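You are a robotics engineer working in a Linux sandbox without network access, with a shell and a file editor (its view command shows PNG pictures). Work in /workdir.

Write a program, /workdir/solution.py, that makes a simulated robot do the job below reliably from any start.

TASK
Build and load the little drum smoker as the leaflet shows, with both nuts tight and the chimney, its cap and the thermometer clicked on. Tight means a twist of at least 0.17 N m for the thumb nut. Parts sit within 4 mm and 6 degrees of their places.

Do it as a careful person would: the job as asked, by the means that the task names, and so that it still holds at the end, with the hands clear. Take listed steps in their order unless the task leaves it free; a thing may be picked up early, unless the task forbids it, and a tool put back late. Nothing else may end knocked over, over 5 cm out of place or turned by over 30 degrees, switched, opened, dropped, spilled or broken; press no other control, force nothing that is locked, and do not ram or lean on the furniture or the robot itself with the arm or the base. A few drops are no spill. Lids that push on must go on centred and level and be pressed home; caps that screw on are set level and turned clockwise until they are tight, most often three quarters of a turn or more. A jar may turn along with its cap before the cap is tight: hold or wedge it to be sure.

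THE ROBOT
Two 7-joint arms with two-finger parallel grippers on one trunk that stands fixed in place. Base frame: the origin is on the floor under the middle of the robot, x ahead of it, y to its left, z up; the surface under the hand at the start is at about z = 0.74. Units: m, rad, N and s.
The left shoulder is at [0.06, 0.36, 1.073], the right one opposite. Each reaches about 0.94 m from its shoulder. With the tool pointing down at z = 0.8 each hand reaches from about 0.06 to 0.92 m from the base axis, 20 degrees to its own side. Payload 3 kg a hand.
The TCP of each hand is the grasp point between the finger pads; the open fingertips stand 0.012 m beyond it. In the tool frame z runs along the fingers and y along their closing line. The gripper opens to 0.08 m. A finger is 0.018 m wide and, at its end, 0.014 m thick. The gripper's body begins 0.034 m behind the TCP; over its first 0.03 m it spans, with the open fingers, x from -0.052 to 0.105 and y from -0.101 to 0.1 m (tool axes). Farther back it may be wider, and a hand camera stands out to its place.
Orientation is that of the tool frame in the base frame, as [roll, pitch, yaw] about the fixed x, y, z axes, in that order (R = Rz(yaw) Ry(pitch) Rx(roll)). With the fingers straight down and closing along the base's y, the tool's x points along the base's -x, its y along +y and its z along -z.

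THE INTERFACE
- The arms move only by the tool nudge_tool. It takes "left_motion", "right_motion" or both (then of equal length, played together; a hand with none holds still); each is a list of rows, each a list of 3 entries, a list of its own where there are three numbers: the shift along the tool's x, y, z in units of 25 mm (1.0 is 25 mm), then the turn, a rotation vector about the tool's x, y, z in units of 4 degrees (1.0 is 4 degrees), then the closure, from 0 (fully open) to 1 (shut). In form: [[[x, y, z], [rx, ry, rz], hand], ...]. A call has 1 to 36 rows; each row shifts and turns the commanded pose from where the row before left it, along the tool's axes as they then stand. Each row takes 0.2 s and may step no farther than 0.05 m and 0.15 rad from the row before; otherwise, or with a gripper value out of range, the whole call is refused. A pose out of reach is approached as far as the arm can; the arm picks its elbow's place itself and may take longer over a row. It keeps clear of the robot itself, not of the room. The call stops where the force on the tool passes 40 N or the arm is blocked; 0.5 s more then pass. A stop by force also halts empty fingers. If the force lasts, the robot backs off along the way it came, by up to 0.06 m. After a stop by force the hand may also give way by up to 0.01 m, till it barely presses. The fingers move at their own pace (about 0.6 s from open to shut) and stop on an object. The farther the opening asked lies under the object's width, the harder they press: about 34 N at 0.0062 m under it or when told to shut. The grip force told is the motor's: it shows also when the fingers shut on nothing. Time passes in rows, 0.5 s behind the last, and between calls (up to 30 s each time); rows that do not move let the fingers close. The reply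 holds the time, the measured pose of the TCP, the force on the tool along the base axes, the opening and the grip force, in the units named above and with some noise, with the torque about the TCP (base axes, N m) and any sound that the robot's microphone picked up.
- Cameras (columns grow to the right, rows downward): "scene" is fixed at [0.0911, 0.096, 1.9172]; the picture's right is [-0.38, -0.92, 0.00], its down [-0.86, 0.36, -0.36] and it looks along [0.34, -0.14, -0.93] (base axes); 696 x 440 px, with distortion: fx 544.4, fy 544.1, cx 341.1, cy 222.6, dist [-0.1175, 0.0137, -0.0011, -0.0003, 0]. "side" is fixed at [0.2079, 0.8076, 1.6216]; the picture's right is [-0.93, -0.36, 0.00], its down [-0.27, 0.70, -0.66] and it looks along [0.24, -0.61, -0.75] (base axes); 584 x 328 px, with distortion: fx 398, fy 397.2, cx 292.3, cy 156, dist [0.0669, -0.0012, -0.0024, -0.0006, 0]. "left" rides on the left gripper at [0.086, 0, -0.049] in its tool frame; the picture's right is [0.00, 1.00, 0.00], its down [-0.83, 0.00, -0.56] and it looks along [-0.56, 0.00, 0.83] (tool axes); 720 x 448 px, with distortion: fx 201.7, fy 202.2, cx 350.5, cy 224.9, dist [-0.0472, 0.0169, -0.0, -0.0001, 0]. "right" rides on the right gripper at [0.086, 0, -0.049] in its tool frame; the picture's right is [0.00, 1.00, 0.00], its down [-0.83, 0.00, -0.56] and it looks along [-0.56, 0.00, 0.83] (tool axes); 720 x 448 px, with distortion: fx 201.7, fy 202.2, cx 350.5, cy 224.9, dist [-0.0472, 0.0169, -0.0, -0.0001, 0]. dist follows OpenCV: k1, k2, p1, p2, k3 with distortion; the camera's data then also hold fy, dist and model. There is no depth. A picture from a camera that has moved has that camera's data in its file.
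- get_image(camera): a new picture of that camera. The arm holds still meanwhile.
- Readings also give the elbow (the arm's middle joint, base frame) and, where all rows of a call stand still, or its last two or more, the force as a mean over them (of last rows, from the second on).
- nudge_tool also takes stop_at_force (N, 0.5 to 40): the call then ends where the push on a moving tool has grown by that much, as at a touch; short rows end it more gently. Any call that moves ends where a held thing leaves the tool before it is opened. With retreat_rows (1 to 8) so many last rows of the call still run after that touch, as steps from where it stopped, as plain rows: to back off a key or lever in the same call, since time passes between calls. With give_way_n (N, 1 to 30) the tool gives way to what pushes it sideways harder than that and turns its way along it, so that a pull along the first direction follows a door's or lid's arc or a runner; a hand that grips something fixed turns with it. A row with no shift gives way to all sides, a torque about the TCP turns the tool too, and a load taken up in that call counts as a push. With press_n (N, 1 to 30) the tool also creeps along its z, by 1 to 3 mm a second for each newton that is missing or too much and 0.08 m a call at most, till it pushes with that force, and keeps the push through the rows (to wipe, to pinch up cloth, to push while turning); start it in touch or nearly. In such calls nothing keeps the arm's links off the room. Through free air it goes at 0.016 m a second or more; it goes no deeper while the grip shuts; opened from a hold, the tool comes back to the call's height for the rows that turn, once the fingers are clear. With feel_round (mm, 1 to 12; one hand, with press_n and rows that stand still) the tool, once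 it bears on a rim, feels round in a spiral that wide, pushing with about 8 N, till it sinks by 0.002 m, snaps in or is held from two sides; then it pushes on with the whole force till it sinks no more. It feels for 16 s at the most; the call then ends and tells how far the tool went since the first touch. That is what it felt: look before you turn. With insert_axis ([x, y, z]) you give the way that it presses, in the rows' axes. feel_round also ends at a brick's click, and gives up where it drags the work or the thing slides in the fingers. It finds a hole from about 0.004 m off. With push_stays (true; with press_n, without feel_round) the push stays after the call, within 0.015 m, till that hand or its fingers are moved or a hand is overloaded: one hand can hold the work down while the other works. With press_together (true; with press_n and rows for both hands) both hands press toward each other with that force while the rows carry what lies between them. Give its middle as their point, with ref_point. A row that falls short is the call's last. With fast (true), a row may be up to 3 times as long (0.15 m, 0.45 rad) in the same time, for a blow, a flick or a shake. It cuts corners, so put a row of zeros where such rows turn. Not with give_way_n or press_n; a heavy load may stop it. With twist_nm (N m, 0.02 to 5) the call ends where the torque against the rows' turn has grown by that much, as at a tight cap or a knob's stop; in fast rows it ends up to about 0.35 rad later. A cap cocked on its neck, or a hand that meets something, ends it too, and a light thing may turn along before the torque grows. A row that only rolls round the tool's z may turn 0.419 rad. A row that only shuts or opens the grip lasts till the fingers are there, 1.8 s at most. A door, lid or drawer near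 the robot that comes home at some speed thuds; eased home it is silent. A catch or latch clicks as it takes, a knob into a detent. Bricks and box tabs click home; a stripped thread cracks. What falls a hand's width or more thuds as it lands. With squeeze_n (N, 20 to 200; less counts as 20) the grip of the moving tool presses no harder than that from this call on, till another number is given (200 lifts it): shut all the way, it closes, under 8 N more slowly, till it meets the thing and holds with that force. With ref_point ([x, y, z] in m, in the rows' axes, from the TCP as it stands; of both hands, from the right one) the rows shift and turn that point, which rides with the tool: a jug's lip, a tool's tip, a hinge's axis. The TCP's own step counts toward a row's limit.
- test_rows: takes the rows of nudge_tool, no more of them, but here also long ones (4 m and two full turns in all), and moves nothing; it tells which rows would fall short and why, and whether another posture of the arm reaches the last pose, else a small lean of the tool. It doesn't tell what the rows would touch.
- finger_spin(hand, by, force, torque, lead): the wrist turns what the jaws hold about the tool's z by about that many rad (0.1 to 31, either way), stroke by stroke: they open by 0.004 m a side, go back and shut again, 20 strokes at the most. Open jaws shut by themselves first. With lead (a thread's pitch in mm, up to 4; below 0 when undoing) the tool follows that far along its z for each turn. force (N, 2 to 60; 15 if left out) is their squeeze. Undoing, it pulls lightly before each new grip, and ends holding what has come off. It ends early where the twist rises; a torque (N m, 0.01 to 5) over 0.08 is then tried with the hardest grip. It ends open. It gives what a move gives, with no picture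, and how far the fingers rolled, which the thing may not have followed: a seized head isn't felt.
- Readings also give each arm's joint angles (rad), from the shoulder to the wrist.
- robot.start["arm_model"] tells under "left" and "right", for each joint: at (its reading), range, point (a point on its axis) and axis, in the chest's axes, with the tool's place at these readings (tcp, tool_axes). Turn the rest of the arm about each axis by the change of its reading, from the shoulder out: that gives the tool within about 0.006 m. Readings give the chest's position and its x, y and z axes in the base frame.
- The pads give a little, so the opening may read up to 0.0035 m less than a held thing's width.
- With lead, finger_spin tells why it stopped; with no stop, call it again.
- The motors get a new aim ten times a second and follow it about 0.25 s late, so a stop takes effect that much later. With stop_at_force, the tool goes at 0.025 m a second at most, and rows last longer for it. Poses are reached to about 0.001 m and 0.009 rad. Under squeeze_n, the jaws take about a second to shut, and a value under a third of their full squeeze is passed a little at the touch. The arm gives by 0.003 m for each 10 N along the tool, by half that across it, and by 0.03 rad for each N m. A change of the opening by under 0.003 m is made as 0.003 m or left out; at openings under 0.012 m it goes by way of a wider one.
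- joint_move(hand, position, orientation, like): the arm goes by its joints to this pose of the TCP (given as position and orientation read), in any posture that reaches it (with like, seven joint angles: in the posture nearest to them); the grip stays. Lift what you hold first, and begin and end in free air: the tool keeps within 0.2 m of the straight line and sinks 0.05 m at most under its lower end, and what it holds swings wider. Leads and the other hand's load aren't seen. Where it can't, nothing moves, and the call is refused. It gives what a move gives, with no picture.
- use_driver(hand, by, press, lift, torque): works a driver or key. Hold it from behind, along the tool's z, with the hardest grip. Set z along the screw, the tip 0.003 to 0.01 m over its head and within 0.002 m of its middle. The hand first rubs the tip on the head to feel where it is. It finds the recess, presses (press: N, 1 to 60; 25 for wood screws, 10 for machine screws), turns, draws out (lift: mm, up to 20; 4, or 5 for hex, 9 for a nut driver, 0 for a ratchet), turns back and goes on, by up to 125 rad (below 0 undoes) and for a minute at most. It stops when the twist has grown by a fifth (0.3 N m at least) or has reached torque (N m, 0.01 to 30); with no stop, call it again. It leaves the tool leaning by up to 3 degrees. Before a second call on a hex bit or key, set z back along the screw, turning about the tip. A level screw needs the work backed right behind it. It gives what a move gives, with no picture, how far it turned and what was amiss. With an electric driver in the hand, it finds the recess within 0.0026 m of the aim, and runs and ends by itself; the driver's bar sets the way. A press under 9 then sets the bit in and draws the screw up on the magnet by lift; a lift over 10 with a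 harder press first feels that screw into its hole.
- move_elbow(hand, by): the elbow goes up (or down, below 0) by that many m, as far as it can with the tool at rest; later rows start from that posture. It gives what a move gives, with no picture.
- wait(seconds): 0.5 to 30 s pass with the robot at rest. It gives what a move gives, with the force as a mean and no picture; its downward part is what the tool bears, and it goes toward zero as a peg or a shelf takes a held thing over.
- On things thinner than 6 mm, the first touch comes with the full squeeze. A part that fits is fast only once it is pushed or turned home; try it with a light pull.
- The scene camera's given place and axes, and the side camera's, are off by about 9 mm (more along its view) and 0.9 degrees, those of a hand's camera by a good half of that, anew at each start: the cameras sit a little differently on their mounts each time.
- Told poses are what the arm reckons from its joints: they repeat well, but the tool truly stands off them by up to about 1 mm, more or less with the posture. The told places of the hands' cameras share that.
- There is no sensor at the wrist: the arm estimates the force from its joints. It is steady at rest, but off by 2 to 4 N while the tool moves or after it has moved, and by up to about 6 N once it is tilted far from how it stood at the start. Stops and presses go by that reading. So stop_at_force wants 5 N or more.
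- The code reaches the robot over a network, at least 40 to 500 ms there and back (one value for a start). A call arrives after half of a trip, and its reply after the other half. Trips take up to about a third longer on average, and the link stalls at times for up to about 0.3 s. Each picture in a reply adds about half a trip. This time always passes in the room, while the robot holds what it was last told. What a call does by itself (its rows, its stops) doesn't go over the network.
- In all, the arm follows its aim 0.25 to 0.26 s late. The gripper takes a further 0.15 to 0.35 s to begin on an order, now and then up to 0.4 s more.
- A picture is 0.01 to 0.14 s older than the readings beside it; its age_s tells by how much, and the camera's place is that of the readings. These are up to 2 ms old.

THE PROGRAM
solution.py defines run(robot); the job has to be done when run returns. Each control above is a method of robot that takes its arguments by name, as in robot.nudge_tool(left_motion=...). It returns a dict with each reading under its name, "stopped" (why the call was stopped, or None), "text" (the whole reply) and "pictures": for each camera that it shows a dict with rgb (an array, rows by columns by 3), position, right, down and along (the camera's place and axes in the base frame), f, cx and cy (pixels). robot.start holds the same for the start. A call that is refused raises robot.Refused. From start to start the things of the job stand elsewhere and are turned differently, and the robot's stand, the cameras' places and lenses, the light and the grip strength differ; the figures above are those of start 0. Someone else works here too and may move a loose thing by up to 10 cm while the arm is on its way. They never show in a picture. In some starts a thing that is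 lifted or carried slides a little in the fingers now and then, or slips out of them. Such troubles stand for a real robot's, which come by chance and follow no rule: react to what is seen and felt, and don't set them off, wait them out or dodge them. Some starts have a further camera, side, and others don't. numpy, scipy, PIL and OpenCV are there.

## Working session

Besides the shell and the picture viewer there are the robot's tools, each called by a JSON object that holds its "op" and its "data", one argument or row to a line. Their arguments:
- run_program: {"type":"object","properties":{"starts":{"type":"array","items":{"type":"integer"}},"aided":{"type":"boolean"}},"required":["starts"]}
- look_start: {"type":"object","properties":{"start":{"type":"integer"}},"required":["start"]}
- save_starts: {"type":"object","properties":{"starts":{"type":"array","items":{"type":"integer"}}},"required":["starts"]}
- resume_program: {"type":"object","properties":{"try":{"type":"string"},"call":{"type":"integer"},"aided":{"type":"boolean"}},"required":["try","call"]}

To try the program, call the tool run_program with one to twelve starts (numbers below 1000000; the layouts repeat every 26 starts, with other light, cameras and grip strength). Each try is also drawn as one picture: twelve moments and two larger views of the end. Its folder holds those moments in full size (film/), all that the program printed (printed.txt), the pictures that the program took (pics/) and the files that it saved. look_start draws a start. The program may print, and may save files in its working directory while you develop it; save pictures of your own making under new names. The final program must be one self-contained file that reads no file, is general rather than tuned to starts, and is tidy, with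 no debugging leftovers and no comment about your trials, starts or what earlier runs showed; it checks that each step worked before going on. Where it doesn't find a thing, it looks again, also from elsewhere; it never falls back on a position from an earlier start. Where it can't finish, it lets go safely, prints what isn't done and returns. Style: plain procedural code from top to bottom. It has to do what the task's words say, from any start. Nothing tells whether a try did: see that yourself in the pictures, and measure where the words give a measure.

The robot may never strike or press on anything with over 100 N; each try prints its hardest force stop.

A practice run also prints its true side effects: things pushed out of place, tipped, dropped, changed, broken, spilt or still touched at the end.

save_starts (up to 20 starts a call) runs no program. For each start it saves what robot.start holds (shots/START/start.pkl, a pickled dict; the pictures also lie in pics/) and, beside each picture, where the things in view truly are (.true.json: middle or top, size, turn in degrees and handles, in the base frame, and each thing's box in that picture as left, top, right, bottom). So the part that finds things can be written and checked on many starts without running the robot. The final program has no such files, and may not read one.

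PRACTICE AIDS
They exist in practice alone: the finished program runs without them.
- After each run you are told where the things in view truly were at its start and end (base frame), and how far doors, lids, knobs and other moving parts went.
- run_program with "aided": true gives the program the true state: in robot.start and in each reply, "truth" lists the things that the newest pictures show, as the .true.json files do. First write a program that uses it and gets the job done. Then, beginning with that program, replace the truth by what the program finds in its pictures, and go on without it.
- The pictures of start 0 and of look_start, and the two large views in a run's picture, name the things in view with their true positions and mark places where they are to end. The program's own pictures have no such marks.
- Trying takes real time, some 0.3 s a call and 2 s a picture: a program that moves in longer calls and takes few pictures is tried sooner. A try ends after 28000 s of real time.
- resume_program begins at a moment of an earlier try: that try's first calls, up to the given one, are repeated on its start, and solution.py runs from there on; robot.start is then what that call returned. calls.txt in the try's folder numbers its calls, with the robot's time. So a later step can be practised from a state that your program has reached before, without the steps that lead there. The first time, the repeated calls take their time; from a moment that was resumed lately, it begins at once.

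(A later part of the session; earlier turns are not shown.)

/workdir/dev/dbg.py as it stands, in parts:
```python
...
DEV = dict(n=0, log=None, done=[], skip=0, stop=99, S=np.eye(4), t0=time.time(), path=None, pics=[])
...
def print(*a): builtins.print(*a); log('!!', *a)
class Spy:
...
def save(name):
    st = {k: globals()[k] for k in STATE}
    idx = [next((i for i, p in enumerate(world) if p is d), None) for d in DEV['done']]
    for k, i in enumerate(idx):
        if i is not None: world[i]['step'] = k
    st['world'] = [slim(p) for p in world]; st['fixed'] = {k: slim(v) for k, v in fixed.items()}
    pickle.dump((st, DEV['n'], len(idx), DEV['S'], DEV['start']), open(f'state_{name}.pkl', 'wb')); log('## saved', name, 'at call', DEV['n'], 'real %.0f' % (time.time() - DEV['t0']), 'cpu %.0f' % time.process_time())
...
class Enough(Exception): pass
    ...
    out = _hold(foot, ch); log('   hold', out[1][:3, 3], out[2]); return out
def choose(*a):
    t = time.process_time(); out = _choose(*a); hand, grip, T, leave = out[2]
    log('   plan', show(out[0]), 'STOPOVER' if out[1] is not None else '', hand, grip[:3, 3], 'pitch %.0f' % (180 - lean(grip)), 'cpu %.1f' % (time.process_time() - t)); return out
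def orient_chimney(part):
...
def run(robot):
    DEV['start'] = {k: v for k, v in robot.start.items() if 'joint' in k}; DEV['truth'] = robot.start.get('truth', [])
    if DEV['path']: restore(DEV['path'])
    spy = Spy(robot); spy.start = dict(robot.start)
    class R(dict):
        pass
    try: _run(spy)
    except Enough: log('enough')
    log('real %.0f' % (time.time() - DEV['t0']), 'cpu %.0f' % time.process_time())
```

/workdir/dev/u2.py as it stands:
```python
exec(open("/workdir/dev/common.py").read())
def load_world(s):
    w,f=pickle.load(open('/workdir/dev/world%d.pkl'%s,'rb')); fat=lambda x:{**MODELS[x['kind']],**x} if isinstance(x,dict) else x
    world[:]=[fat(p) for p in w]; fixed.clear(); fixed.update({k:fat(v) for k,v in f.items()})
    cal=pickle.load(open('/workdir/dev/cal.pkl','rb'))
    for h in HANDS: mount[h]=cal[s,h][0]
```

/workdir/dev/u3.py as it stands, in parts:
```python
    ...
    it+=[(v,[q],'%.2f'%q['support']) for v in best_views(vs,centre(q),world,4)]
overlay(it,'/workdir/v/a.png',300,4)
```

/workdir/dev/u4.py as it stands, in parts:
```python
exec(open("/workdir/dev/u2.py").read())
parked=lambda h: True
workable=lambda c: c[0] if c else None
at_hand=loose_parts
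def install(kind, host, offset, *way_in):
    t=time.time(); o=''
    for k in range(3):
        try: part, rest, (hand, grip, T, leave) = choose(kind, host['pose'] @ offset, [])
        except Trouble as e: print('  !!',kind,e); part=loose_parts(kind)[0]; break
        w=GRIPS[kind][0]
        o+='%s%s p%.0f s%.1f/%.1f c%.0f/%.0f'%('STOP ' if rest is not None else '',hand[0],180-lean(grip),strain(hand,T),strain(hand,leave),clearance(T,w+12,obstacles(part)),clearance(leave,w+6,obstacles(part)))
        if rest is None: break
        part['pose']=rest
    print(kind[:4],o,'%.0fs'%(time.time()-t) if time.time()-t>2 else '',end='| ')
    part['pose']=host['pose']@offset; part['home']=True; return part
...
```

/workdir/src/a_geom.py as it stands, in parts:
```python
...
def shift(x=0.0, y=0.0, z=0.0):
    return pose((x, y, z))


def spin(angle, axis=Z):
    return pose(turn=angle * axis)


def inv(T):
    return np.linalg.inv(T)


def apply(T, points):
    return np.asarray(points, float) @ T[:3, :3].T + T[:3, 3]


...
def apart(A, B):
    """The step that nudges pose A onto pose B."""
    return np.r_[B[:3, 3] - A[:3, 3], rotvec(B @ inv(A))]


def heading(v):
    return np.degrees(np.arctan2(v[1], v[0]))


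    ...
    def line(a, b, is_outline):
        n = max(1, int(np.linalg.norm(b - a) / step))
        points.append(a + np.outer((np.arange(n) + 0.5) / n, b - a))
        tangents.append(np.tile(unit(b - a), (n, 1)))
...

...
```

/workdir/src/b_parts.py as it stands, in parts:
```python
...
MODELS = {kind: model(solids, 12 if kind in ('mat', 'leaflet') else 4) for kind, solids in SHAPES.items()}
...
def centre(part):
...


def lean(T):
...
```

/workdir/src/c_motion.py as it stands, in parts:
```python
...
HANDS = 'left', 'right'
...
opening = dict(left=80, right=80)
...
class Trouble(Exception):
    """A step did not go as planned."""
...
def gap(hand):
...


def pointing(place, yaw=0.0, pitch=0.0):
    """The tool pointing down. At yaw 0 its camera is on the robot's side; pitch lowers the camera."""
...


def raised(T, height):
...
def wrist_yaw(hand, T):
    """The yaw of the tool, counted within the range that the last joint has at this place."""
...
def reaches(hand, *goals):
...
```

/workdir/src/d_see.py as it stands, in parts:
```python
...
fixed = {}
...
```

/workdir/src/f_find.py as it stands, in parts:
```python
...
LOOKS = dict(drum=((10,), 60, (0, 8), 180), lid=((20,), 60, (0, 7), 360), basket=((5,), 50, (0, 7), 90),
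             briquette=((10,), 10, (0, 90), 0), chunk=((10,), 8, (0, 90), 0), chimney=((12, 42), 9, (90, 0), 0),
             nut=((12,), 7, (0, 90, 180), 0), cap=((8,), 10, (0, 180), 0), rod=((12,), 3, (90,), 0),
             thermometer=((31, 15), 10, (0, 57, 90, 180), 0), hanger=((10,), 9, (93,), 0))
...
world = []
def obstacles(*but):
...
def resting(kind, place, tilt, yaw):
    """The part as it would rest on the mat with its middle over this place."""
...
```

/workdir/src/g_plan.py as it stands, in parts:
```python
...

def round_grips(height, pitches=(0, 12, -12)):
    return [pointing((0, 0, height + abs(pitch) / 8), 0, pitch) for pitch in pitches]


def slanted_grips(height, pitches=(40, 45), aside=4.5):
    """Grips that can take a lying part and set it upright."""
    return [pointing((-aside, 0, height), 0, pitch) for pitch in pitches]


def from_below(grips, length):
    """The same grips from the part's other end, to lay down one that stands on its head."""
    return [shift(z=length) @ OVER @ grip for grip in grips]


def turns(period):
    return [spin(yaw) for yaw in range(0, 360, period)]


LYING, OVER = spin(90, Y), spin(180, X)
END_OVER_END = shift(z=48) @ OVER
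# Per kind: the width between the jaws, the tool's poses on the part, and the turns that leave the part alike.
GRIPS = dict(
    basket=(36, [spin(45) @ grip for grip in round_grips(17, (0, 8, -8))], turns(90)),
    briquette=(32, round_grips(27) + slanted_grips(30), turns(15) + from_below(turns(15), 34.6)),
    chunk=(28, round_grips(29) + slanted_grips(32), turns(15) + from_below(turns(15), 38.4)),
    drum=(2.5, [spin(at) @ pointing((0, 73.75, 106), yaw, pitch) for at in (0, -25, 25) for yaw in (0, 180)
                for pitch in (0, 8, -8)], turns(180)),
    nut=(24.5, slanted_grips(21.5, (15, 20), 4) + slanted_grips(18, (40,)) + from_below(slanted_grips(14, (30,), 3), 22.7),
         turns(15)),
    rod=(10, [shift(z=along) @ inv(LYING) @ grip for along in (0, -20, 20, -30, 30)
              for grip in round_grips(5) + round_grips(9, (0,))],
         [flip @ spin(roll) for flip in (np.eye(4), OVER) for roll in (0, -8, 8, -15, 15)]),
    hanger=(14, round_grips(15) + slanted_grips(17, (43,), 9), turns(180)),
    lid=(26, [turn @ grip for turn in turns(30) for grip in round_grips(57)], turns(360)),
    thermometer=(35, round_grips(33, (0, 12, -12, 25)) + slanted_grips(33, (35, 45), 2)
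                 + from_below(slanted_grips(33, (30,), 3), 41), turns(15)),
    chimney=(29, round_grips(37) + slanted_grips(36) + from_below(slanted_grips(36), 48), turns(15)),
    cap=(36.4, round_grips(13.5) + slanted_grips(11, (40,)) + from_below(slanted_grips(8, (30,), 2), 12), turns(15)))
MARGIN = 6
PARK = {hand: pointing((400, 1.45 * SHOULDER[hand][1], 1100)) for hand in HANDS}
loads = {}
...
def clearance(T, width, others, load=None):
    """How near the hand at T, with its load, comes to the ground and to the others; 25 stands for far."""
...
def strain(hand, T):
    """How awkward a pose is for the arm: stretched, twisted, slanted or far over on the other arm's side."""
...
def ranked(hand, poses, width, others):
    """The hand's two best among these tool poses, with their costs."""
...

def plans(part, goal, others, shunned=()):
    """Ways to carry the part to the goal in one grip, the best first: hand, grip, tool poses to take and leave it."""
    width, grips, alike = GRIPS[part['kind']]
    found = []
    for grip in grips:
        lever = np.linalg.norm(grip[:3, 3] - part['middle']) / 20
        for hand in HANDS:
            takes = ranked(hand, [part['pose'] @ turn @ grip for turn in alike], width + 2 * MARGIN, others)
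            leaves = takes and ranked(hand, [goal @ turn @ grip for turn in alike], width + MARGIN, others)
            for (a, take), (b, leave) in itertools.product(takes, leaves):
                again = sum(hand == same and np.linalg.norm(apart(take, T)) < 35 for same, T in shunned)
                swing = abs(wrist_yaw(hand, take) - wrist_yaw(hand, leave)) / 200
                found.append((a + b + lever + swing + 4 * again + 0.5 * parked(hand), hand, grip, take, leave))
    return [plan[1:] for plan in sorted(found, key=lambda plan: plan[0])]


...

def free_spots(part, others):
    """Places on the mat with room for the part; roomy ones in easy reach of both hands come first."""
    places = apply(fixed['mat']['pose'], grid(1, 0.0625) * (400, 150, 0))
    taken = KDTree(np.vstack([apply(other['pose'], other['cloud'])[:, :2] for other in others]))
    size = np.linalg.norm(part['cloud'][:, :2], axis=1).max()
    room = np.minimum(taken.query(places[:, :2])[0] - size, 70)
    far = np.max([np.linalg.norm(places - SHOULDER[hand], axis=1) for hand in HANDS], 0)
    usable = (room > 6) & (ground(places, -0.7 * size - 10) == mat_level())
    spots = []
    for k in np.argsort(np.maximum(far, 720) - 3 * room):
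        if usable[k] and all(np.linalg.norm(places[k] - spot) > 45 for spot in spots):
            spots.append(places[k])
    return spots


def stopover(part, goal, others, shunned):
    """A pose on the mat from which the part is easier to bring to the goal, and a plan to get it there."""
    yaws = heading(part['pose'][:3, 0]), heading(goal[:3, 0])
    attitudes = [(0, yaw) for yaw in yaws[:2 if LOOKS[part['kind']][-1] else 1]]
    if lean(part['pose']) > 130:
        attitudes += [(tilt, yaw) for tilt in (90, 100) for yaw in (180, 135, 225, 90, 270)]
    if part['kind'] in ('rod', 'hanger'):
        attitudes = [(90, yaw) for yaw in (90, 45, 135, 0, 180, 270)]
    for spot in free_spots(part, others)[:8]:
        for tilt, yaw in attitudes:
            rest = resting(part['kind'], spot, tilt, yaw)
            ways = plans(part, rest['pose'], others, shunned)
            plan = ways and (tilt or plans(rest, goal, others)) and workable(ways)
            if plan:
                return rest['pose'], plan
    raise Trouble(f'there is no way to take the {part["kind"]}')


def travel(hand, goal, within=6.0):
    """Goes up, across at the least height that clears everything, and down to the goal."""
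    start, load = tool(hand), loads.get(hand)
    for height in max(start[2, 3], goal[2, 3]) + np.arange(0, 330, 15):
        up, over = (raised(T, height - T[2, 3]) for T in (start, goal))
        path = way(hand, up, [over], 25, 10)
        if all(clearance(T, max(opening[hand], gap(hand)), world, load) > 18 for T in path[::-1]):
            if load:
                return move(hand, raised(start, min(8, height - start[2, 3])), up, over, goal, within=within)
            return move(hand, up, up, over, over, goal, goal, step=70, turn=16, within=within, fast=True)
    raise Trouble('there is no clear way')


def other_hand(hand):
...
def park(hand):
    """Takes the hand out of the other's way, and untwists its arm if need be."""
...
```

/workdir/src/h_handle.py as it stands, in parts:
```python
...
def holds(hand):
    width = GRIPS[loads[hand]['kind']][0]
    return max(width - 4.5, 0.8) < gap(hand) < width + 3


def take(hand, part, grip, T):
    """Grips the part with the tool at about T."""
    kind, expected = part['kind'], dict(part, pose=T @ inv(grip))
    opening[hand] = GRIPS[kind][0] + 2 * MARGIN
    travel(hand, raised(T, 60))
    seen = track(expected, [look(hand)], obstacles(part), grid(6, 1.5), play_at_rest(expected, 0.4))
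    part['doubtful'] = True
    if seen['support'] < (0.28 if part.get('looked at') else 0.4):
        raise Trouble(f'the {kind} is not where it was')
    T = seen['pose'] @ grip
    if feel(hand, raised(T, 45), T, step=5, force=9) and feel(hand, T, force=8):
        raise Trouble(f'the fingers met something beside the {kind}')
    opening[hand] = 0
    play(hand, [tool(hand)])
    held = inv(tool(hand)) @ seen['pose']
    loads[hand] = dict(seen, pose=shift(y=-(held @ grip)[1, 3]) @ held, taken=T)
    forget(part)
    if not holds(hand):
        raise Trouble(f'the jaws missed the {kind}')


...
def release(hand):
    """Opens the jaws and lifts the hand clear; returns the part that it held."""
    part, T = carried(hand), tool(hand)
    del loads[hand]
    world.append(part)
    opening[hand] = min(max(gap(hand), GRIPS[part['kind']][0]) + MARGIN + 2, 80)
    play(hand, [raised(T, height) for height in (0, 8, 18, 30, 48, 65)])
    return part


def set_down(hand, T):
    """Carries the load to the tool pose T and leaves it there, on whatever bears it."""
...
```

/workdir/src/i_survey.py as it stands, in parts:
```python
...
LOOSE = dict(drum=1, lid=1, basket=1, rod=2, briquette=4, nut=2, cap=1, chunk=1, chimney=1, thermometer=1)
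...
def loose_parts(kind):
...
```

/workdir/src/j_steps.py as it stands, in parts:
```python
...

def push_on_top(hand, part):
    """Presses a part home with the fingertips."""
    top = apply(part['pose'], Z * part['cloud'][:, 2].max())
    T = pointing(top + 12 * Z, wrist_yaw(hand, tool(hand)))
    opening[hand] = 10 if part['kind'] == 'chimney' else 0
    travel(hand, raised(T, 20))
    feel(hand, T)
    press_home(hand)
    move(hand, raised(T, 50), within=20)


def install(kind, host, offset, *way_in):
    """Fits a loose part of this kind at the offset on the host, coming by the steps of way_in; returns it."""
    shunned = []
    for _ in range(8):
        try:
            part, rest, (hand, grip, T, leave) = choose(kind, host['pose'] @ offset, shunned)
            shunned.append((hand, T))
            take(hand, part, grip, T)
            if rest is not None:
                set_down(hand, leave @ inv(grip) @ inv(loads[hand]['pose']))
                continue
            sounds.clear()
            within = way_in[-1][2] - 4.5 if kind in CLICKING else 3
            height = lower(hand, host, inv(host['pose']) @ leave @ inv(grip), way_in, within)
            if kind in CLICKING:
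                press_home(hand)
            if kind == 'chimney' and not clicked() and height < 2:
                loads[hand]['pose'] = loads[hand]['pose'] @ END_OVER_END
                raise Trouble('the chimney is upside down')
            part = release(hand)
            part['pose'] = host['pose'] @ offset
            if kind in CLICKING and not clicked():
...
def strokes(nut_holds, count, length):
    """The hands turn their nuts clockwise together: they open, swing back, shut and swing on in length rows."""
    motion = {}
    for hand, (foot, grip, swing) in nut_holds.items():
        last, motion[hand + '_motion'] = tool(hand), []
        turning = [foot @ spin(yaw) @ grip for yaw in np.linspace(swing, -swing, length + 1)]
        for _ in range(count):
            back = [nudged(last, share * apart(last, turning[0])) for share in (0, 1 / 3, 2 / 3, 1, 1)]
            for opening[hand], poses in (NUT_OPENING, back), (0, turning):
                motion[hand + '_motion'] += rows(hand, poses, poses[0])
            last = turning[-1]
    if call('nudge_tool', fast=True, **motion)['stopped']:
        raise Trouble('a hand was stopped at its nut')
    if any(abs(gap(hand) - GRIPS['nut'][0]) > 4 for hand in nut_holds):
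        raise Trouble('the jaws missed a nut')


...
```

```bash
cd /workdir/dev; (python u4.py 2 3 5 7 9 > o1.txt 2>&1 &  python u4.py 11 13 17 21 24 > o2.txt 2>&1; wait); cat o1.txt o2.txt
```

```text
== 2 [566.05 106.21] bask r p0 s0.1/0.7 c5/5 | chun r p0 s0.0/0.5 c16/9 2s| briq r p0 s0.1/0.2 c14/2 2s| briq r p0 s0.0/1.2 c13/2 2s| briq l p0 s0.4/0.1 c14/2 3s| briq r p0 s0.0/1.2 c15/2 3s| drum l p0 s0.1/0.1 c25/25 | nut l p15 s1.5/1.3 c7/6 3s| nut r p20 s1.9/1.7 c6/11 | l 36 [-2.   0.  20.5] 1.6| r 36 [-2.   0.  20.5] 1.4| rod l p90 s0.7/0.0 c6/7 4s| rod l p90 s0.1/0.0 c11/14 3s| hang l p0 s0.2/0.0 c3/3 | hang l p0 s0.2/0.0 c3/3 | hang l p0 s0.2/0.0 c4/3 | hang l p0 s0.2/0.1 c3/3 | lid r p0 s0.7/0.6 c25/25 | ther l p35 s4.4/2.9 c11/13 3s| chim l p40 s5.1/3.4 c4/7 | cap l p0 s0.0/0.0 c1/6 2s| 
== 3 [665.66   6.76] bask r p0 s0.1/0.1 c3/5 | chun l p0 s0.6/0.0 c12/9 4s| briq r p0 s0.0/0.1 c15/2 5s| briq r p0 s0.0/1.1 c14/2 3s|   !! briquette there is no way to take the briquette
briq  12s|   !! briquette there is no way to take the briquette
briq  | drum l p0 s0.3/0.1 c25/25 | nut l p15 s1.6/1.3 c7/6 2s| nut r p15 s1.3/1.3 c7/6 | l 36 [-2.   0.  20.5] 1.5| r 36 [-2.   0.  20.5] 1.5| rod l p90 s0.7/0.7 c5/12 5s| rod l p90 s0.0/0.0 c13/14 3s| hang l p0 s0.3/0.3 c4/3 | hang l p0 s0.3/0.1 c4/3 | hang l p0 s0.3/0.1 c3/3 | hang l p0 s0.3/0.1 c4/3 | lid r p0 s0.2/0.3 c25/25 | ther l p35 s3.3/2.9 c14/13 2s| chim r p40 s5.6/3.4 c4/12 |   !! cap there is no way to take the cap
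cap  4s| 
== 5 [518.92  54.95] bask r p0 s2.9/0.3 c4/5 | chun l p0 s0.9/0.0 c17/9 2s| briq r p0 s0.0/0.0 c6/2 3s| briq r p0 s0.1/0.7 c13/2 3s| briq r p0 s0.0/0.4 c15/2 3s| briq r p0 s0.1/0.8 c14/2 3s| drum l p0 s0.0/0.0 c25/25 | nut l p15 s1.3/1.3 c7/6 3s| nut r p20 s1.7/1.7 c3/11 2s| l 36 [-3.   0.  21.5] 1.5| r 36 [-2.   0.  20.5] 1.4| rod l p90 s0.7/0.0 c6/7 4s| rod l p90 s0.2/0.0 c11/14 3s| hang l p0 s0.3/0.0 c4/3 | hang l p0 s0.3/0.0 c5/3 | hang l p0 s0.3/0.0 c3/3 | hang l p0 s0.3/0.0 c4/3 | lid r p0 s0.8/0.2 c25/25 | ther r p0 s2.3/0.5 c17/13 |   !! chimney there is no way to take the chimney
chim  | cap r p0 s0.0/0.0 c1/6 3s| 
== 7 [568.03  55.31] bask r p0 s1.4/0.3 c5/5 | chun r p0 s0.0/0.2 c13/9 3s| briq r p0 s0.0/0.0 c14/2 3s| briq r p0 s0.0/0.7 c14/2 3s| briq r p0 s0.1/0.4 c14/2 3s| briq r p0 s0.1/0.8 c15/2 4s| drum l p0 s0.1/0.0 c25/25 | nut l p15 s2.6/1.3 c6/6 | nut r p20 s2.3/1.7 c6/11 | l 36 [-5.  0. 22.] 1.5| r 36 [-2.   0.  20.5] 1.4| rod l p90 s0.7/0.0 c6/7 4s| rod l p90 s0.0/0.0 c10/14 3s| hang l p0 s0.3/0.0 c4/3 | hang l p0 s0.3/0.0 c4/3 | hang l p0 s0.3/0.0 c4/3 | hang l p0 s0.3/0.0 c3/3 | lid r p0 s1.3/0.7 c25/25 | ther r p12 s1.5/1.2 c11/13 5s|   !! chimney there is no way to take the chimney
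chim  2s| cap r p12 s1.3/1.1 c1/6 | 
== 9 [665.52  55.33] bask r p0 s0.0/0.6 c4/5 | chun r p0 s0.0/0.5 c17/9 2s| briq r p0 s0.1/0.1 c10/2 | briq r p0 s0.3/2.3 c14/2 3s| briq l p0 s1.1/0.1 c15/2 4s| briq r p0 s0.0/0.7 c15/2 3s| drum l p0 s0.3/0.0 c25/25 | nut l p15 s2.1/1.3 c7/6 3s| nut r p15 s1.3/1.3 c7/6 3s| l 36 [-3.   0.  21.5] 1.5| r 36 [-2.   0.  20.5] 1.5| rod l p90 s0.7/0.0 c7/7 4s| rod l p90 s0.0/0.0 c11/14 3s| hang l p0 s0.2/0.0 c4/3 | hang l p0 s0.3/0.0 c4/3 | hang l p0 s0.2/0.0 c4/3 | hang l p0 s0.3/0.1 c3/3 | lid r p0 s0.1/0.9 c25/25 | ther l p0 s0.0/0.0 c3/13 | chim r p0 s0.0/0.2 c25/16 | cap l p0 s0.2/0.1 c2/6 2s| 
== 11 [566.66 155.57] bask r p0 s0.1/1.4 c5/5 | chun STOP r p45 s3.8/5.4 c1/6l p0 s1.7/0.0 c17/9 5s| briq l p0 s0.2/0.0 c13/2 3s| briq l p0 s0.6/0.4 c14/2 3s| briq l p0 s0.0/0.1 c14/2 4s| briq l p0 s0.5/0.4 c14/2 3s| drum l p0 s0.1/0.1 c25/25 | nut l p15 s1.4/1.4 c6/6 | nut r p20 s1.8/1.7 c7/11 | l 30 [-3.   0.  21.5] 1.6| r 36 [-2.   0.  20.5] 1.4| rod l p90 s0.9/0.1 c6/7 4s| rod l p90 s0.7/0.1 c10/14 3s| hang l p0 s0.2/0.0 c3/3 | hang l p0 s0.2/0.1 c4/3 | hang l p0 s0.2/0.1 c4/3 | hang l p0 s0.2/0.1 c4/3 | lid r p0 s0.7/2.0 c25/25 | ther l p25 s5.5/2.1 c4/13 | chim r p45 s3.0/3.8 c9/12 | cap l p12 s1.2/1.0 c1/6 | 
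== 13 [616.94  55.47] bask r p0 s0.0/0.3 c5/5 | chun r p0 s0.0/0.2 c13/9 3s| briq r p0 s0.8/0.0 c14/2 3s| briq r p0 s0.0/0.9 c15/2 4s| briq r p0 s0.0/0.5 c15/2 3s| briq r p0 s1.1/0.7 c15/2 3s| drum l p0 s0.0/0.0 c25/25 | nut l p15 s1.4/1.3 c8/6 3s| nut r p15 s1.3/1.3 c6/6 | l 36 [-2.   0.  20.5] 1.5| r 36 [-2.   0.  20.5] 1.5| rod l p90 s0.7/0.0 c6/7 4s| rod l p90 s0.0/0.0 c11/14 4s| hang l p0 s0.3/0.0 c3/3 | hang l p0 s0.3/0.0 c3/3 | hang l p0 s0.3/0.0 c3/3 | hang l p0 s0.3/0.0 c4/3 | lid r p0 s0.2/0.4 c25/25 | ther l p0 s0.0/0.0 c2/13 | chim r p40 s4.4/3.3 c4/12 | cap r p0 s0.0/0.0 c1/6 2s| 
== 17 [517.87 105.4 ] bask r p0 s0.2/0.7 c5/5 | chun l p0 s0.3/0.0 c17/9 2s| briq r p0 s0.0/0.2 c10/2 4s| briq l p0 s0.5/0.4 c14/2 3s| briq r p0 s0.0/1.0 c14/2 4s| briq r p0 s0.1/1.2 c14/2 4s| drum l p0 s0.1/0.0 c25/25 | nut l p15 s1.3/1.3 c7/6 3s| nut r p15 s1.3/1.3 c7/6 | l 36 [-3.   0.  21.5] 1.6| r 36 [-2.   0.  20.5] 1.4| rod l p90 s0.3/0.7 c6/7 3s| rod r p90 s1.3/0.5 c12/14 3s| hang l p0 s0.2/0.0 c4/3 | hang l p0 s0.2/0.0 c3/3 | hang l p0 s0.2/0.0 c4/3 | hang l p0 s0.2/0.0 c4/3 | lid r p0 s0.7/0.6 c25/25 | ther l p12 s2.3/1.0 c20/13 | chim l p45 s10.1/5.1 c4/10 | cap l p0 s0.1/0.0 c1/6 2s| 
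== 21 [516.6   54.97] bask r p0 s2.4/0.3 c4/5 | chun l p0 s1.7/0.0 c16/9 3s| briq r p12 s1.8/1.1 c8/2 3s| briq r p0 s0.0/0.7 c12/2 3s| briq r p0 s0.0/0.4 c15/2 3s| briq r p0 s0.0/0.8 c15/2 3s| drum l p0 s0.1/0.0 c25/25 | nut l p15 s1.5/1.3 c6/6 2s| nut r p20 s2.2/1.7 c7/11 | l 36 [-3.   0.  21.5] 1.5| r 36 [-2.   0.  20.5] 1.4| rod l p90 s0.8/0.0 c7/7 4s| rod l p90 s0.3/0.0 c11/14 3s| hang l p0 s0.3/0.0 c4/3 | hang l p0 s0.3/0.0 c4/3 | hang l p0 s0.3/0.0 c4/3 | hang l p0 s0.3/0.0 c4/3 | lid r p0 s0.2/0.4 c25/25 | ther r p25 s3.3/2.1 c2/13 |   !! chimney there is no way to take the chimney
chim  6s| cap r p0 s0.0/0.0 c1/6 2s| 
== 24 [716.63   4.67] bask r p0 s0.0/0.9 c4/5 | chun r p0 s0.0/0.8 c16/9 | briq r p0 s0.1/0.3 c4/2 | briq r p0 s0.5/3.1 c14/2 | briq l p0 s0.8/0.2 c10/2 3s| briq r p0 s0.1/0.5 c14/2 2s| drum l p0 s0.6/0.2 c25/25 | nut l p15 s1.3/1.3 c7/6 | nut r p15 s1.3/1.3 c7/6 | l 36 [-3.   0.  21.5] 1.5| r 36 [-2.   0.  20.5] 1.6| rod l p90 s0.7/1.0 c7/12 3s| rod l p90 s0.0/0.2 c12/14 3s| hang l p0 s0.3/1.7 c4/3 | hang l p0 s0.3/1.0 c4/3 | hang l p0 s0.3/0.6 c4/3 | hang l p0 s0.3/0.3 c4/3 | lid r p0 s0.0/1.2 c25/25 | ther l p0 s0.0/0.4 c5/13 | chim r p40 s5.1/3.4 c3/12 | cap r p0 s0.0/0.7 c1/6 | 
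```

```bash
cd /workdir/dev; cat > u5.py <<'EOF'
exec(open("/workdir/dev/u2.py").read())
load_world(12)
p=loose_parts('thermometer')[0]
for q in world: print(q['kind'],centre(q),end='; ')
world[:]=[q for q in world if q['kind'] in ('base','rack','block','leaflet','thermometer','rests','chimney','cap')]
w,grips,alike=GRIPS['thermometer']
print(p['pose'])
for g in grips:
    o=[]
    for t in alike:
        T=p['pose']@t@g
        for h in HANDS:
            if strain(h,T)<np.inf:
                cl=[(round(clearance(T,w+12,[q]),1),q['kind']) for q in obstacles(p)]
                o.append((min(cl),round(clearance(T,w+12,[]),1),h[0],round(180-lean(T))))
    print(g[:3,3],round(180-lean(g)),sorted(o)[::-1][:3])
EOF
python u5.py
```

```text
base [666.31 155.53 807.08]; rack [646.1  361.07 800.23]; block [476.05 360.75 764.64]; leaflet [907.51 132.49 869.2 ]; hanger [586.53 360.96 817.29]; hanger [626.48 361.14 817.15]; hanger [666.38 361.15 817.04]; hanger [706.41 361.39 816.83]; drum [603.94 561.4  811.68]; lid [ 719.06 -233.68  783.81]; basket [ 538.03 -239.7   762.  ]; rod [460.87 220.7  766.16]; rod [515.73 221.49 764.74]; briquette [610.74 -21.25 769.32]; briquette [592.9  -93.75 768.87]; briquette [688.66 -22.33 769.05]; briquette [ 693.09 -109.66  768.73]; nut [ 488.42 -110.56  763.07]; nut [473.7    0.01 763.65]; cap [426.32  80.37 761.76]; chunk [523.31 -49.39 771.27]; chimney [ 425.76 -142.76  765.62]; thermometer [519.19 359.58 762.92]; rests [460.87 220.7  759.33]; rests [515.73 221.49 759.33]; [[  0.18  -0.94   0.28 513.73]
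 [  0.51   0.34   0.79 344.42]
 [ -0.84   0.     0.54 752.47]
 [  0.     0.     0.     1.  ]]
[ 0.  0. 33.] 0 []
[ 0.   0.  34.5] 12 [((np.float64(-15.1), 'rack'), np.float64(-3.3), 'l', 45), ((np.float64(-19.3), 'rack'), np.float64(4.5), 'l', 45), ((np.float64(-26.5), 'rack'), np.float64(-26.3), 'l', 49)]
[ 0.   0.  34.5] 12 [((np.float64(-18.0), 'base'), np.float64(-18.0), 'l', 45), ((np.float64(-18.4), 'rack'), np.float64(-14.0), 'l', 47), ((np.float64(-18.5), 'base'), np.float64(-18.5), 'l', 45)]
[ 0.    0.   36.12] 25 [((np.float64(-21.9), 'rack'), np.float64(-8.8), 'l', 37), ((np.float64(-22.3), 'rack'), np.float64(-19.4), 'l', 42), ((np.float64(-23.3), 'rack'), np.float64(-2.4), 'l', 33)]
[-2.  0. 33.] 35 [((np.float64(-15.9), 'base'), np.float64(-15.9), 'l', 38), ((np.float64(-22.2), 'rack'), np.float64(-8.5), 'l', 30), ((np.float64(-28.1), 'rack'), np.float64(-2.0), 'l', 24)]
[-2.  0. 33.] 45 [((np.float64(-12.6), 'base'), np.float64(-12.6), 'l', 36), ((np.float64(-15.6), 'rack'), np.float64(-7.5), 'l', 26), ((np.float64(-21.4), 'rack'), np.float64(-1.0), 'l', 17)]
[-3. -0.  8.] 150 []
```

```bash
cd /workdir/dev; cat > u5.py <<'EOF'
exec(open("/workdir/dev/u2.py").read())
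def top(s,out):
    im=np.full((700,1200,3),255,np.uint8); px=lambda P:np.c_[600-(P[:,1]-world[0]['pose'][1,3]+70)*1.0,330-(P[:,0]-world[0]['pose'][0,3])*1.0].astype(int)
    for q in [fixed['mat']]+world:
        for u in px(apply(q['pose'],q['cloud'])): cv2.circle(im,tuple(u.tolist()),1,(200,230,200) if q['kind']=='mat' else (90,90,90),-1)
    for q in world:
        u=px(centre(q)[None])[0]; cv2.putText(im,q['kind'][:5]+(' l%.0f'%lean(q['pose']) if lean(q['pose'])>3 else ''),tuple(u.tolist()),0,0.5,(255,0,0),1,cv2.LINE_AA)
        if lean(q['pose'])>30 and q['kind'] in LOOSE: cv2.line(im,tuple(u.tolist()),tuple(px((centre(q)+50*q['pose'][:3,2])[None])[0].tolist()),(0,0,255),2)
    cv2.putText(im,str(s)+str(world[0]['pose'][:2,3]),(20,100),0,0.8,(0,0,0),2)
    return im[60:620,40:1160]
ims=[]
for s in map(int,sys.argv[1:]):
    load_world(s); ims.append(top(s,None))
Image.fromarray(np.vstack(ims)).save('/workdir/v/a.png')
EOF
python u5.py 3 5 21
```

```text
(no output)
```

View /workdir/v/a.png

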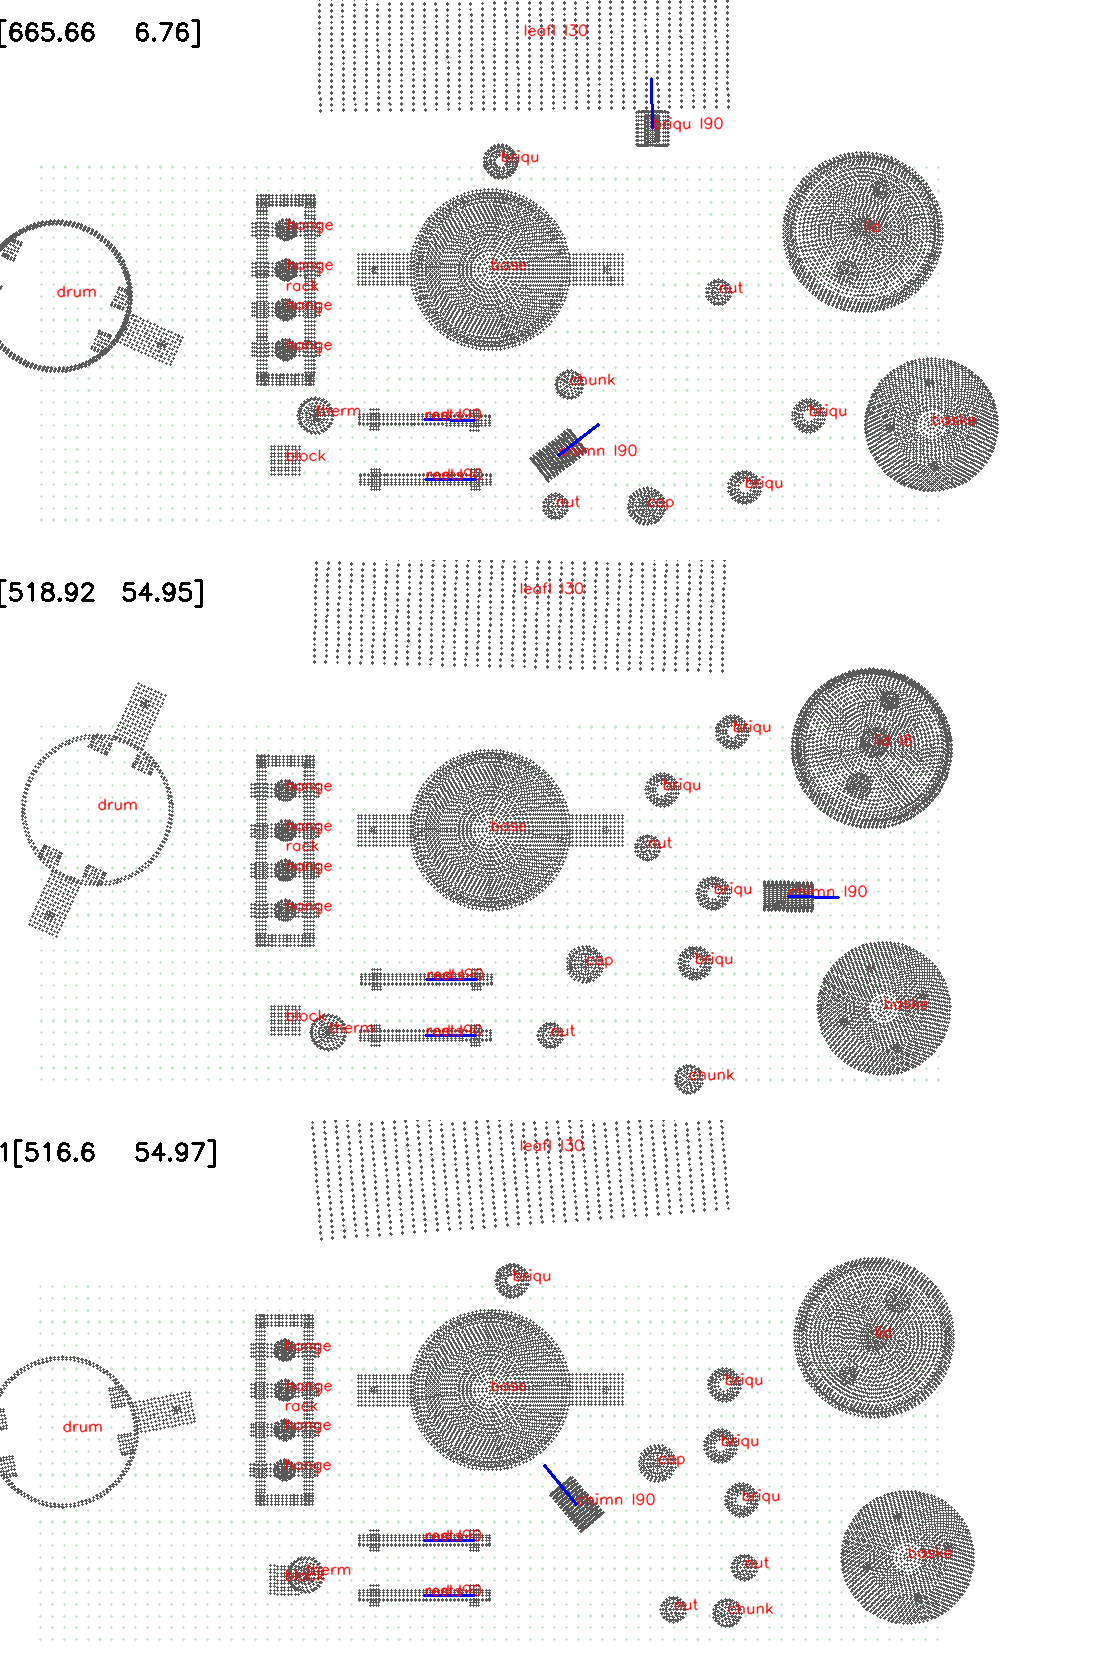

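```bash
cd /workdir; python - <<'EOF'
p='src/g_plan.py'; s=open(p).read()
a=s.index('def round_grips'); b=s.index('MARGIN = 6')
s=s[:a]+'''def round_grips(height, pitches=(0, 12, -12)):
    return [pointing((0, 0, height + abs(pitch) / 8), 0, pitch) for pitch in pitches]


def slanted_grips(height, pitches=(40, 45), aside=4.5):
    """Grips that can take a lying part and set it upright."""
    return [pointing((-aside * np.sign(pitch), 0, height), 0, pitch) for pitch in pitches]


def side_grips(height, aside=4.5):
    """Grips that can move a lying part."""
    return slanted_grips(height, (65, 90, 115, -65, -90, -115), aside)


def from_below(grips, length):
    """The same grips from the part's other end."""
    return [shift(z=length) @ OVER @ grip for grip in grips]


def turns(period):
    return [spin(yaw) for yaw in range(0, 360, period)]


def wide(width, *lists):
    return [dict(width=width, tool=T) for T in itertools.chain(*lists)]


LYING, OVER = spin(90, Y), spin(180, X)
END_OVER_END = shift(z=48) @ OVER
# Per kind: the grips, each as the width between the jaws and the tool's pose on the part.
GRIPS = dict(
    basket=wide(36, [spin(45) @ T for T in round_grips(17, (0, 8, -8))]),
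    briquette=wide(32, round_grips(27), round_grips(33, (0, 8, -8, 20)), slanted_grips(30), side_grips(17)),
    chunk=wide(28, round_grips(29), round_grips(36, (0, 8, -8, 20)), slanted_grips(32), side_grips(19)),
    drum=wide(2.5, [spin(at) @ pointing((0, 73.75, 106), yaw, pitch)
                    for at in (0, -25, 25) for yaw in (0, 180) for pitch in (0, 8, -8)]),
    nut=wide(24.5, slanted_grips(21.5, (15, 20), 4), slanted_grips(18, (40,)), round_grips(21, (0,)), side_grips(15),
             from_below(slanted_grips(14, (30,), 3), 22.7)),
    rod=wide(10, [shift(z=along) @ inv(LYING) @ T for along in (0, -20, 20, -30, 30)
                  for T in round_grips(5) + round_grips(9, (0,))]),
    hanger=wide(14, round_grips(15), slanted_grips(17, (43,), 9)),
    lid=wide(26, [turn @ T for turn in turns(30) for T in round_grips(57)]),
    thermometer=wide(35, round_grips(33, (0, 12, -12, 25)), slanted_grips(33, (35, 45), 2), side_grips(32, 0),
                     from_below(slanted_grips(33, (30,), 3), 41))
    + wide(12.4, [shift(-21, 0, 32.2) @ LYING @ spin(roll) for roll in (90, -90)]),
    chimney=wide(29, round_grips(37), slanted_grips(36), side_grips(24), from_below(slanted_grips(36), 48)),
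    cap=wide(36.4, round_grips(14), round_grips(15.5, (0,)), slanted_grips(11, (40,)),
             from_below(slanted_grips(8, (30,), 2), 12)))
# Per kind: the turns that leave the part as it is.
ALIKE = dict(dict.fromkeys(GRIPS, turns(15)), basket=turns(90), drum=turns(180), hanger=turns(180), lid=turns(360),
             briquette=turns(15) + from_below(turns(15), 34.6), chunk=turns(15) + from_below(turns(15), 38.4),
             rod=[flip @ spin(roll) for flip in (np.eye(4), OVER) for roll in (0, -8, 8, -15, 15)])
'''+s[b:]
a=s.index('def plans('); b=s.index('def free_spots')
s=s[:a]+'''def stances(kind, T, margin, others, among=None):
    """For each hand and grip that can hold a part at the pose T, the best tool poses with their costs."""
    found = {}
    for hand, k in itertools.product(HANDS, range(len(GRIPS[kind]))) if among is None else among:
        grip = GRIPS[kind][k]
        found[hand, k] = ranked(hand, [T @ turn @ grip['tool'] for turn in ALIKE[kind]], grip['width'] + margin, others)
    return {key: poses for key, poses in found.items() if poses}


def plans(kind, takes, leaves, shunned=()):
    """Ways to carry a part in one grip, the cheapest first: cost, hand, grip, tool poses to take and to leave it."""
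    found = []
    for hand, k in [key for key in takes if key in leaves]:
        grip = GRIPS[kind][k]
        lever = np.linalg.norm(grip['tool'][:3, 3] - MODELS[kind]['middle']) / 20
        for (a, take), (b, leave) in itertools.product(takes[hand, k], leaves[hand, k]):
            again = sum(hand == same and np.linalg.norm(apart(take, T)) < 35 for same, T in shunned)
            swing = abs(wrist_yaw(hand, take) - wrist_yaw(hand, leave)) / 200
            found.append((a + b + lever + swing + 4 * again + 0.5 * parked(hand), hand, grip, take, leave))
    return sorted(found, key=lambda plan: plan[0])


def workable(candidates):
    """The first plan that the arm can follow, without its cost."""
    for _, hand, grip, take, leave in candidates[:20]:
        park(other_hand(hand))
        if reaches(hand, raised(take, 60), take, raised(take, 60), raised(leave, 60), leave):
            return hand, grip, take, leave
    return None


'''+s[b:]
a=s.index('def stopover('); b=s.index('def travel')
s=s[:a]+'''def stopover(part, goal, leaves, shunned):
    """A plan that moves the part to a place and a pose on the mat from which it is easier to bring to the goal."""
    kind, others = part['kind'], obstacles(part)
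    takes = stances(kind, part['pose'], 2 * MARGIN, others)
    attitudes = [] if kind in ('rod', 'hanger') else [(0, heading(goal[:3, 0]))]
    if LOOKS[kind][-1]:
        attitudes += [(0, heading(part['pose'][:3, 0]) + yaw) for yaw in (0, -60, 60)]
    elif lean(part['pose']) > 20 or not attitudes:
        attitudes += [(57 if kind == 'thermometer' else 90, yaw) for yaw in (180, 135, 225, 90, 270, 45, 315)]
    for spot in free_spots(part, others)[:8] if takes else ():
        found = []
        for tilt, yaw in attitudes:
            rest = resting(kind, spot, tilt, yaw)['pose']
            first = plans(kind, takes, stances(kind, rest, MARGIN, others, takes), shunned)
            second = first and plans(kind, stances(kind, rest, 2 * MARGIN, others, leaves), leaves)
            if second:
                found += [(plan[0] + second[0][0], *plan[1:]) for plan in first[:3]]
        plan = workable(sorted(found, key=lambda plan: plan[0]))
        if plan:
            return plan
    raise Trouble(f'there is no way to take the {kind}')


def choose(parts, goal, shunned):
    """One of the parts, the plan that carries it, and whether that leads right to the goal."""
    parts = sorted(parts, key=lambda part: np.linalg.norm(centre(part) - goal[:3, 3]))
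    kind = parts[0]['kind']
    leaves = stances(kind, goal, MARGIN, obstacles(*parts))
    for part in parts:
        plan = workable(plans(kind, stances(kind, part['pose'], 2 * MARGIN, obstacles(part), leaves), leaves, shunned))
        if plan:
            return part, plan, True
    part = parts[len(shunned) % len(parts)]
    return part, stopover(part, goal, leaves, shunned), False


'''+s[b:]
open(p,'w').write(s)

p='src/h_handle.py'; s=open(p).read()
s=s.replace("width = GRIPS[loads[hand]['kind']][0]","width = loads[hand]['width']")
s=s.replace("""dict(part, pose=T @ inv(grip))
    opening[hand] = GRIPS[kind][0] + 2 * MARGIN""","""dict(part, pose=T @ inv(grip['tool']))
    opening[hand] = grip['width'] + 2 * MARGIN""")
s=s.replace("T = seen['pose'] @ grip\n","T = seen['pose'] @ grip['tool']\n")
s=s.replace("shift(y=-(held @ grip)[1, 3]) @ held, taken=T)","shift(y=-(held @ grip['tool'])[1, 3]) @ held, taken=T, width=grip['width'])")
s=s.replace("max(gap(hand), GRIPS[part['kind']][0])","max(gap(hand), part['width'])")
open(p,'w').write(s)

p='src/j_steps.py'; s=open(p).read()
a=s.index('def choose('); b=s.index('def push_on_top')
s=s[:a]+s[b:]
s=s.replace("""            part, rest, (hand, grip, T, leave) = choose(kind, host['pose'] @ offset, shunned)
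            shunned.append((hand, T))
            take(hand, part, grip, T)
            if rest is not None:
                set_down(hand, leave @ inv(grip) @ inv(loads[hand]['pose']))
                continue
""","""            part, (hand, grip, T, leave), direct = choose(at_hand(kind), host['pose'] @ offset, shunned)
            shunned.append((hand, T))
            take(hand, part, grip, T)
            place = leave @ inv(grip['tool'])
            if not direct:
                set_down(hand, place @ inv(loads[hand]['pose']))
                continue
""")
s=s.replace("inv(host['pose']) @ leave @ inv(grip), way_in","inv(host['pose']) @ place, way_in")
s=s.replace("GRIPS['nut'][0]) > 4","GRIPS['nut'][0]['width']) > 4")
open(p,'w').write(s)

p='dev/dbg.py'; s=open(p).read()
s=s.replace("hand, grip, T, leave = out[2]","hand, grip, T, leave = out[1]; grip = grip['tool']").replace("'STOPOVER' if out[1] is not None else ''","'' if out[2] else 'STOPOVER'")
s=s.replace("spy = Spy(robot); spy.start = dict(robot.start)\n    class R(dict):\n        pass\n","spy = Spy(robot); spy.start = dict(robot.start)\n    if DEV['path']: Spy.home = DEV['start']\n")
open(p,'w').write(s)

p='dev/u4.py'; s=open(p).read()
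s=s.replace("workable=lambda c: c[0] if c else None","workable=lambda c: c[0][1:] if c else None")
s=s.replace("part, rest, (hand, grip, T, leave) = choose(kind, host['pose'] @ offset, [])","part, (hand, grip, T, leave), direct = choose(loose_parts(kind), host['pose'] @ offset, []); w=grip['width']; grip=grip['tool']; rest=None if direct else leave@inv(grip)")
s=s.replace("        w=GRIPS[kind][0]\n","")
s=s.replace("    print(kind[:4],o,","    if 'STOP' in o or kind=='chimney' or max(strain(hand,T),strain(hand,leave))>4: print(kind[:4],o,")
s=s.replace("    for h in HANDS:\n        a=","    for h in []:\n        a=")
s=s.replace("    t=time.time(); o=''","    t=time.time(); o=''; hand='left'; T=leave=PARK['left']\n    if kind=='chimney' and FLIP: loose_parts(kind)[0]['pose']=loose_parts(kind)[0]['pose']@END_OVER_END")
s=s.replace("parked=lambda","FLIP=os.environ.get('FLIP')\nparked=lambda")
open(p,'w').write(s)
EOF
cd dev; (python u4.py 0 2 3 5 7 9 > o1.txt 2>&1 &  python u4.py 11 12 13 17 21 24 > o2.txt 2>&1; wait); cat o1.txt o2.txt
```

```text
== 0 [616.1   55.45] chim r p45 s3.8/3.8 c3/12 | 
== 2 [566.05 106.21] ther l p35 s4.4/2.9 c11/13 2s| chim l p40 s5.1/3.4 c4/7 | 
== 3 [665.66   6.76]   !! briquette there is no way to take the briquette
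chim r p40 s5.6/3.4 c4/12 | 
== 5 [518.92  54.95] chim STOP r p90 s0.1/0.5 c7/7r p40 s5.1/3.3 c4/12 5s| 
== 7 [568.03  55.31] chim STOP r p115 s2.7/2.3 c3/4r p40 s4.4/3.3 c4/12 4s| 
== 9 [665.52  55.33] chim r p0 s0.0/0.2 c25/16 | 
== 11 [566.66 155.57] chun STOP r p90 s1.2/0.6 c7/6r p40 s4.5/3.5 c3/2 9s| ther l p25 s5.5/2.1 c4/13 | chim r p45 s3.0/3.8 c9/12 | 
== 12 [666.13 155.6 ]   !! thermometer there is no way to take the thermometer
chim l p45 s10.1/4.8 c4/10 | 
== 13 [616.94  55.47] chim r p40 s4.4/3.3 c4/12 | 
== 17 [517.87 105.4 ] chim l p45 s10.1/5.1 c4/10 | 
== 21 [516.6   54.97] chim STOP r p90 s0.2/3.4 c6/7r p40 s4.2/3.3 c4/12 6s| 
== 24 [716.63   4.67] chim r p40 s5.1/3.4 c3/12 | 
```

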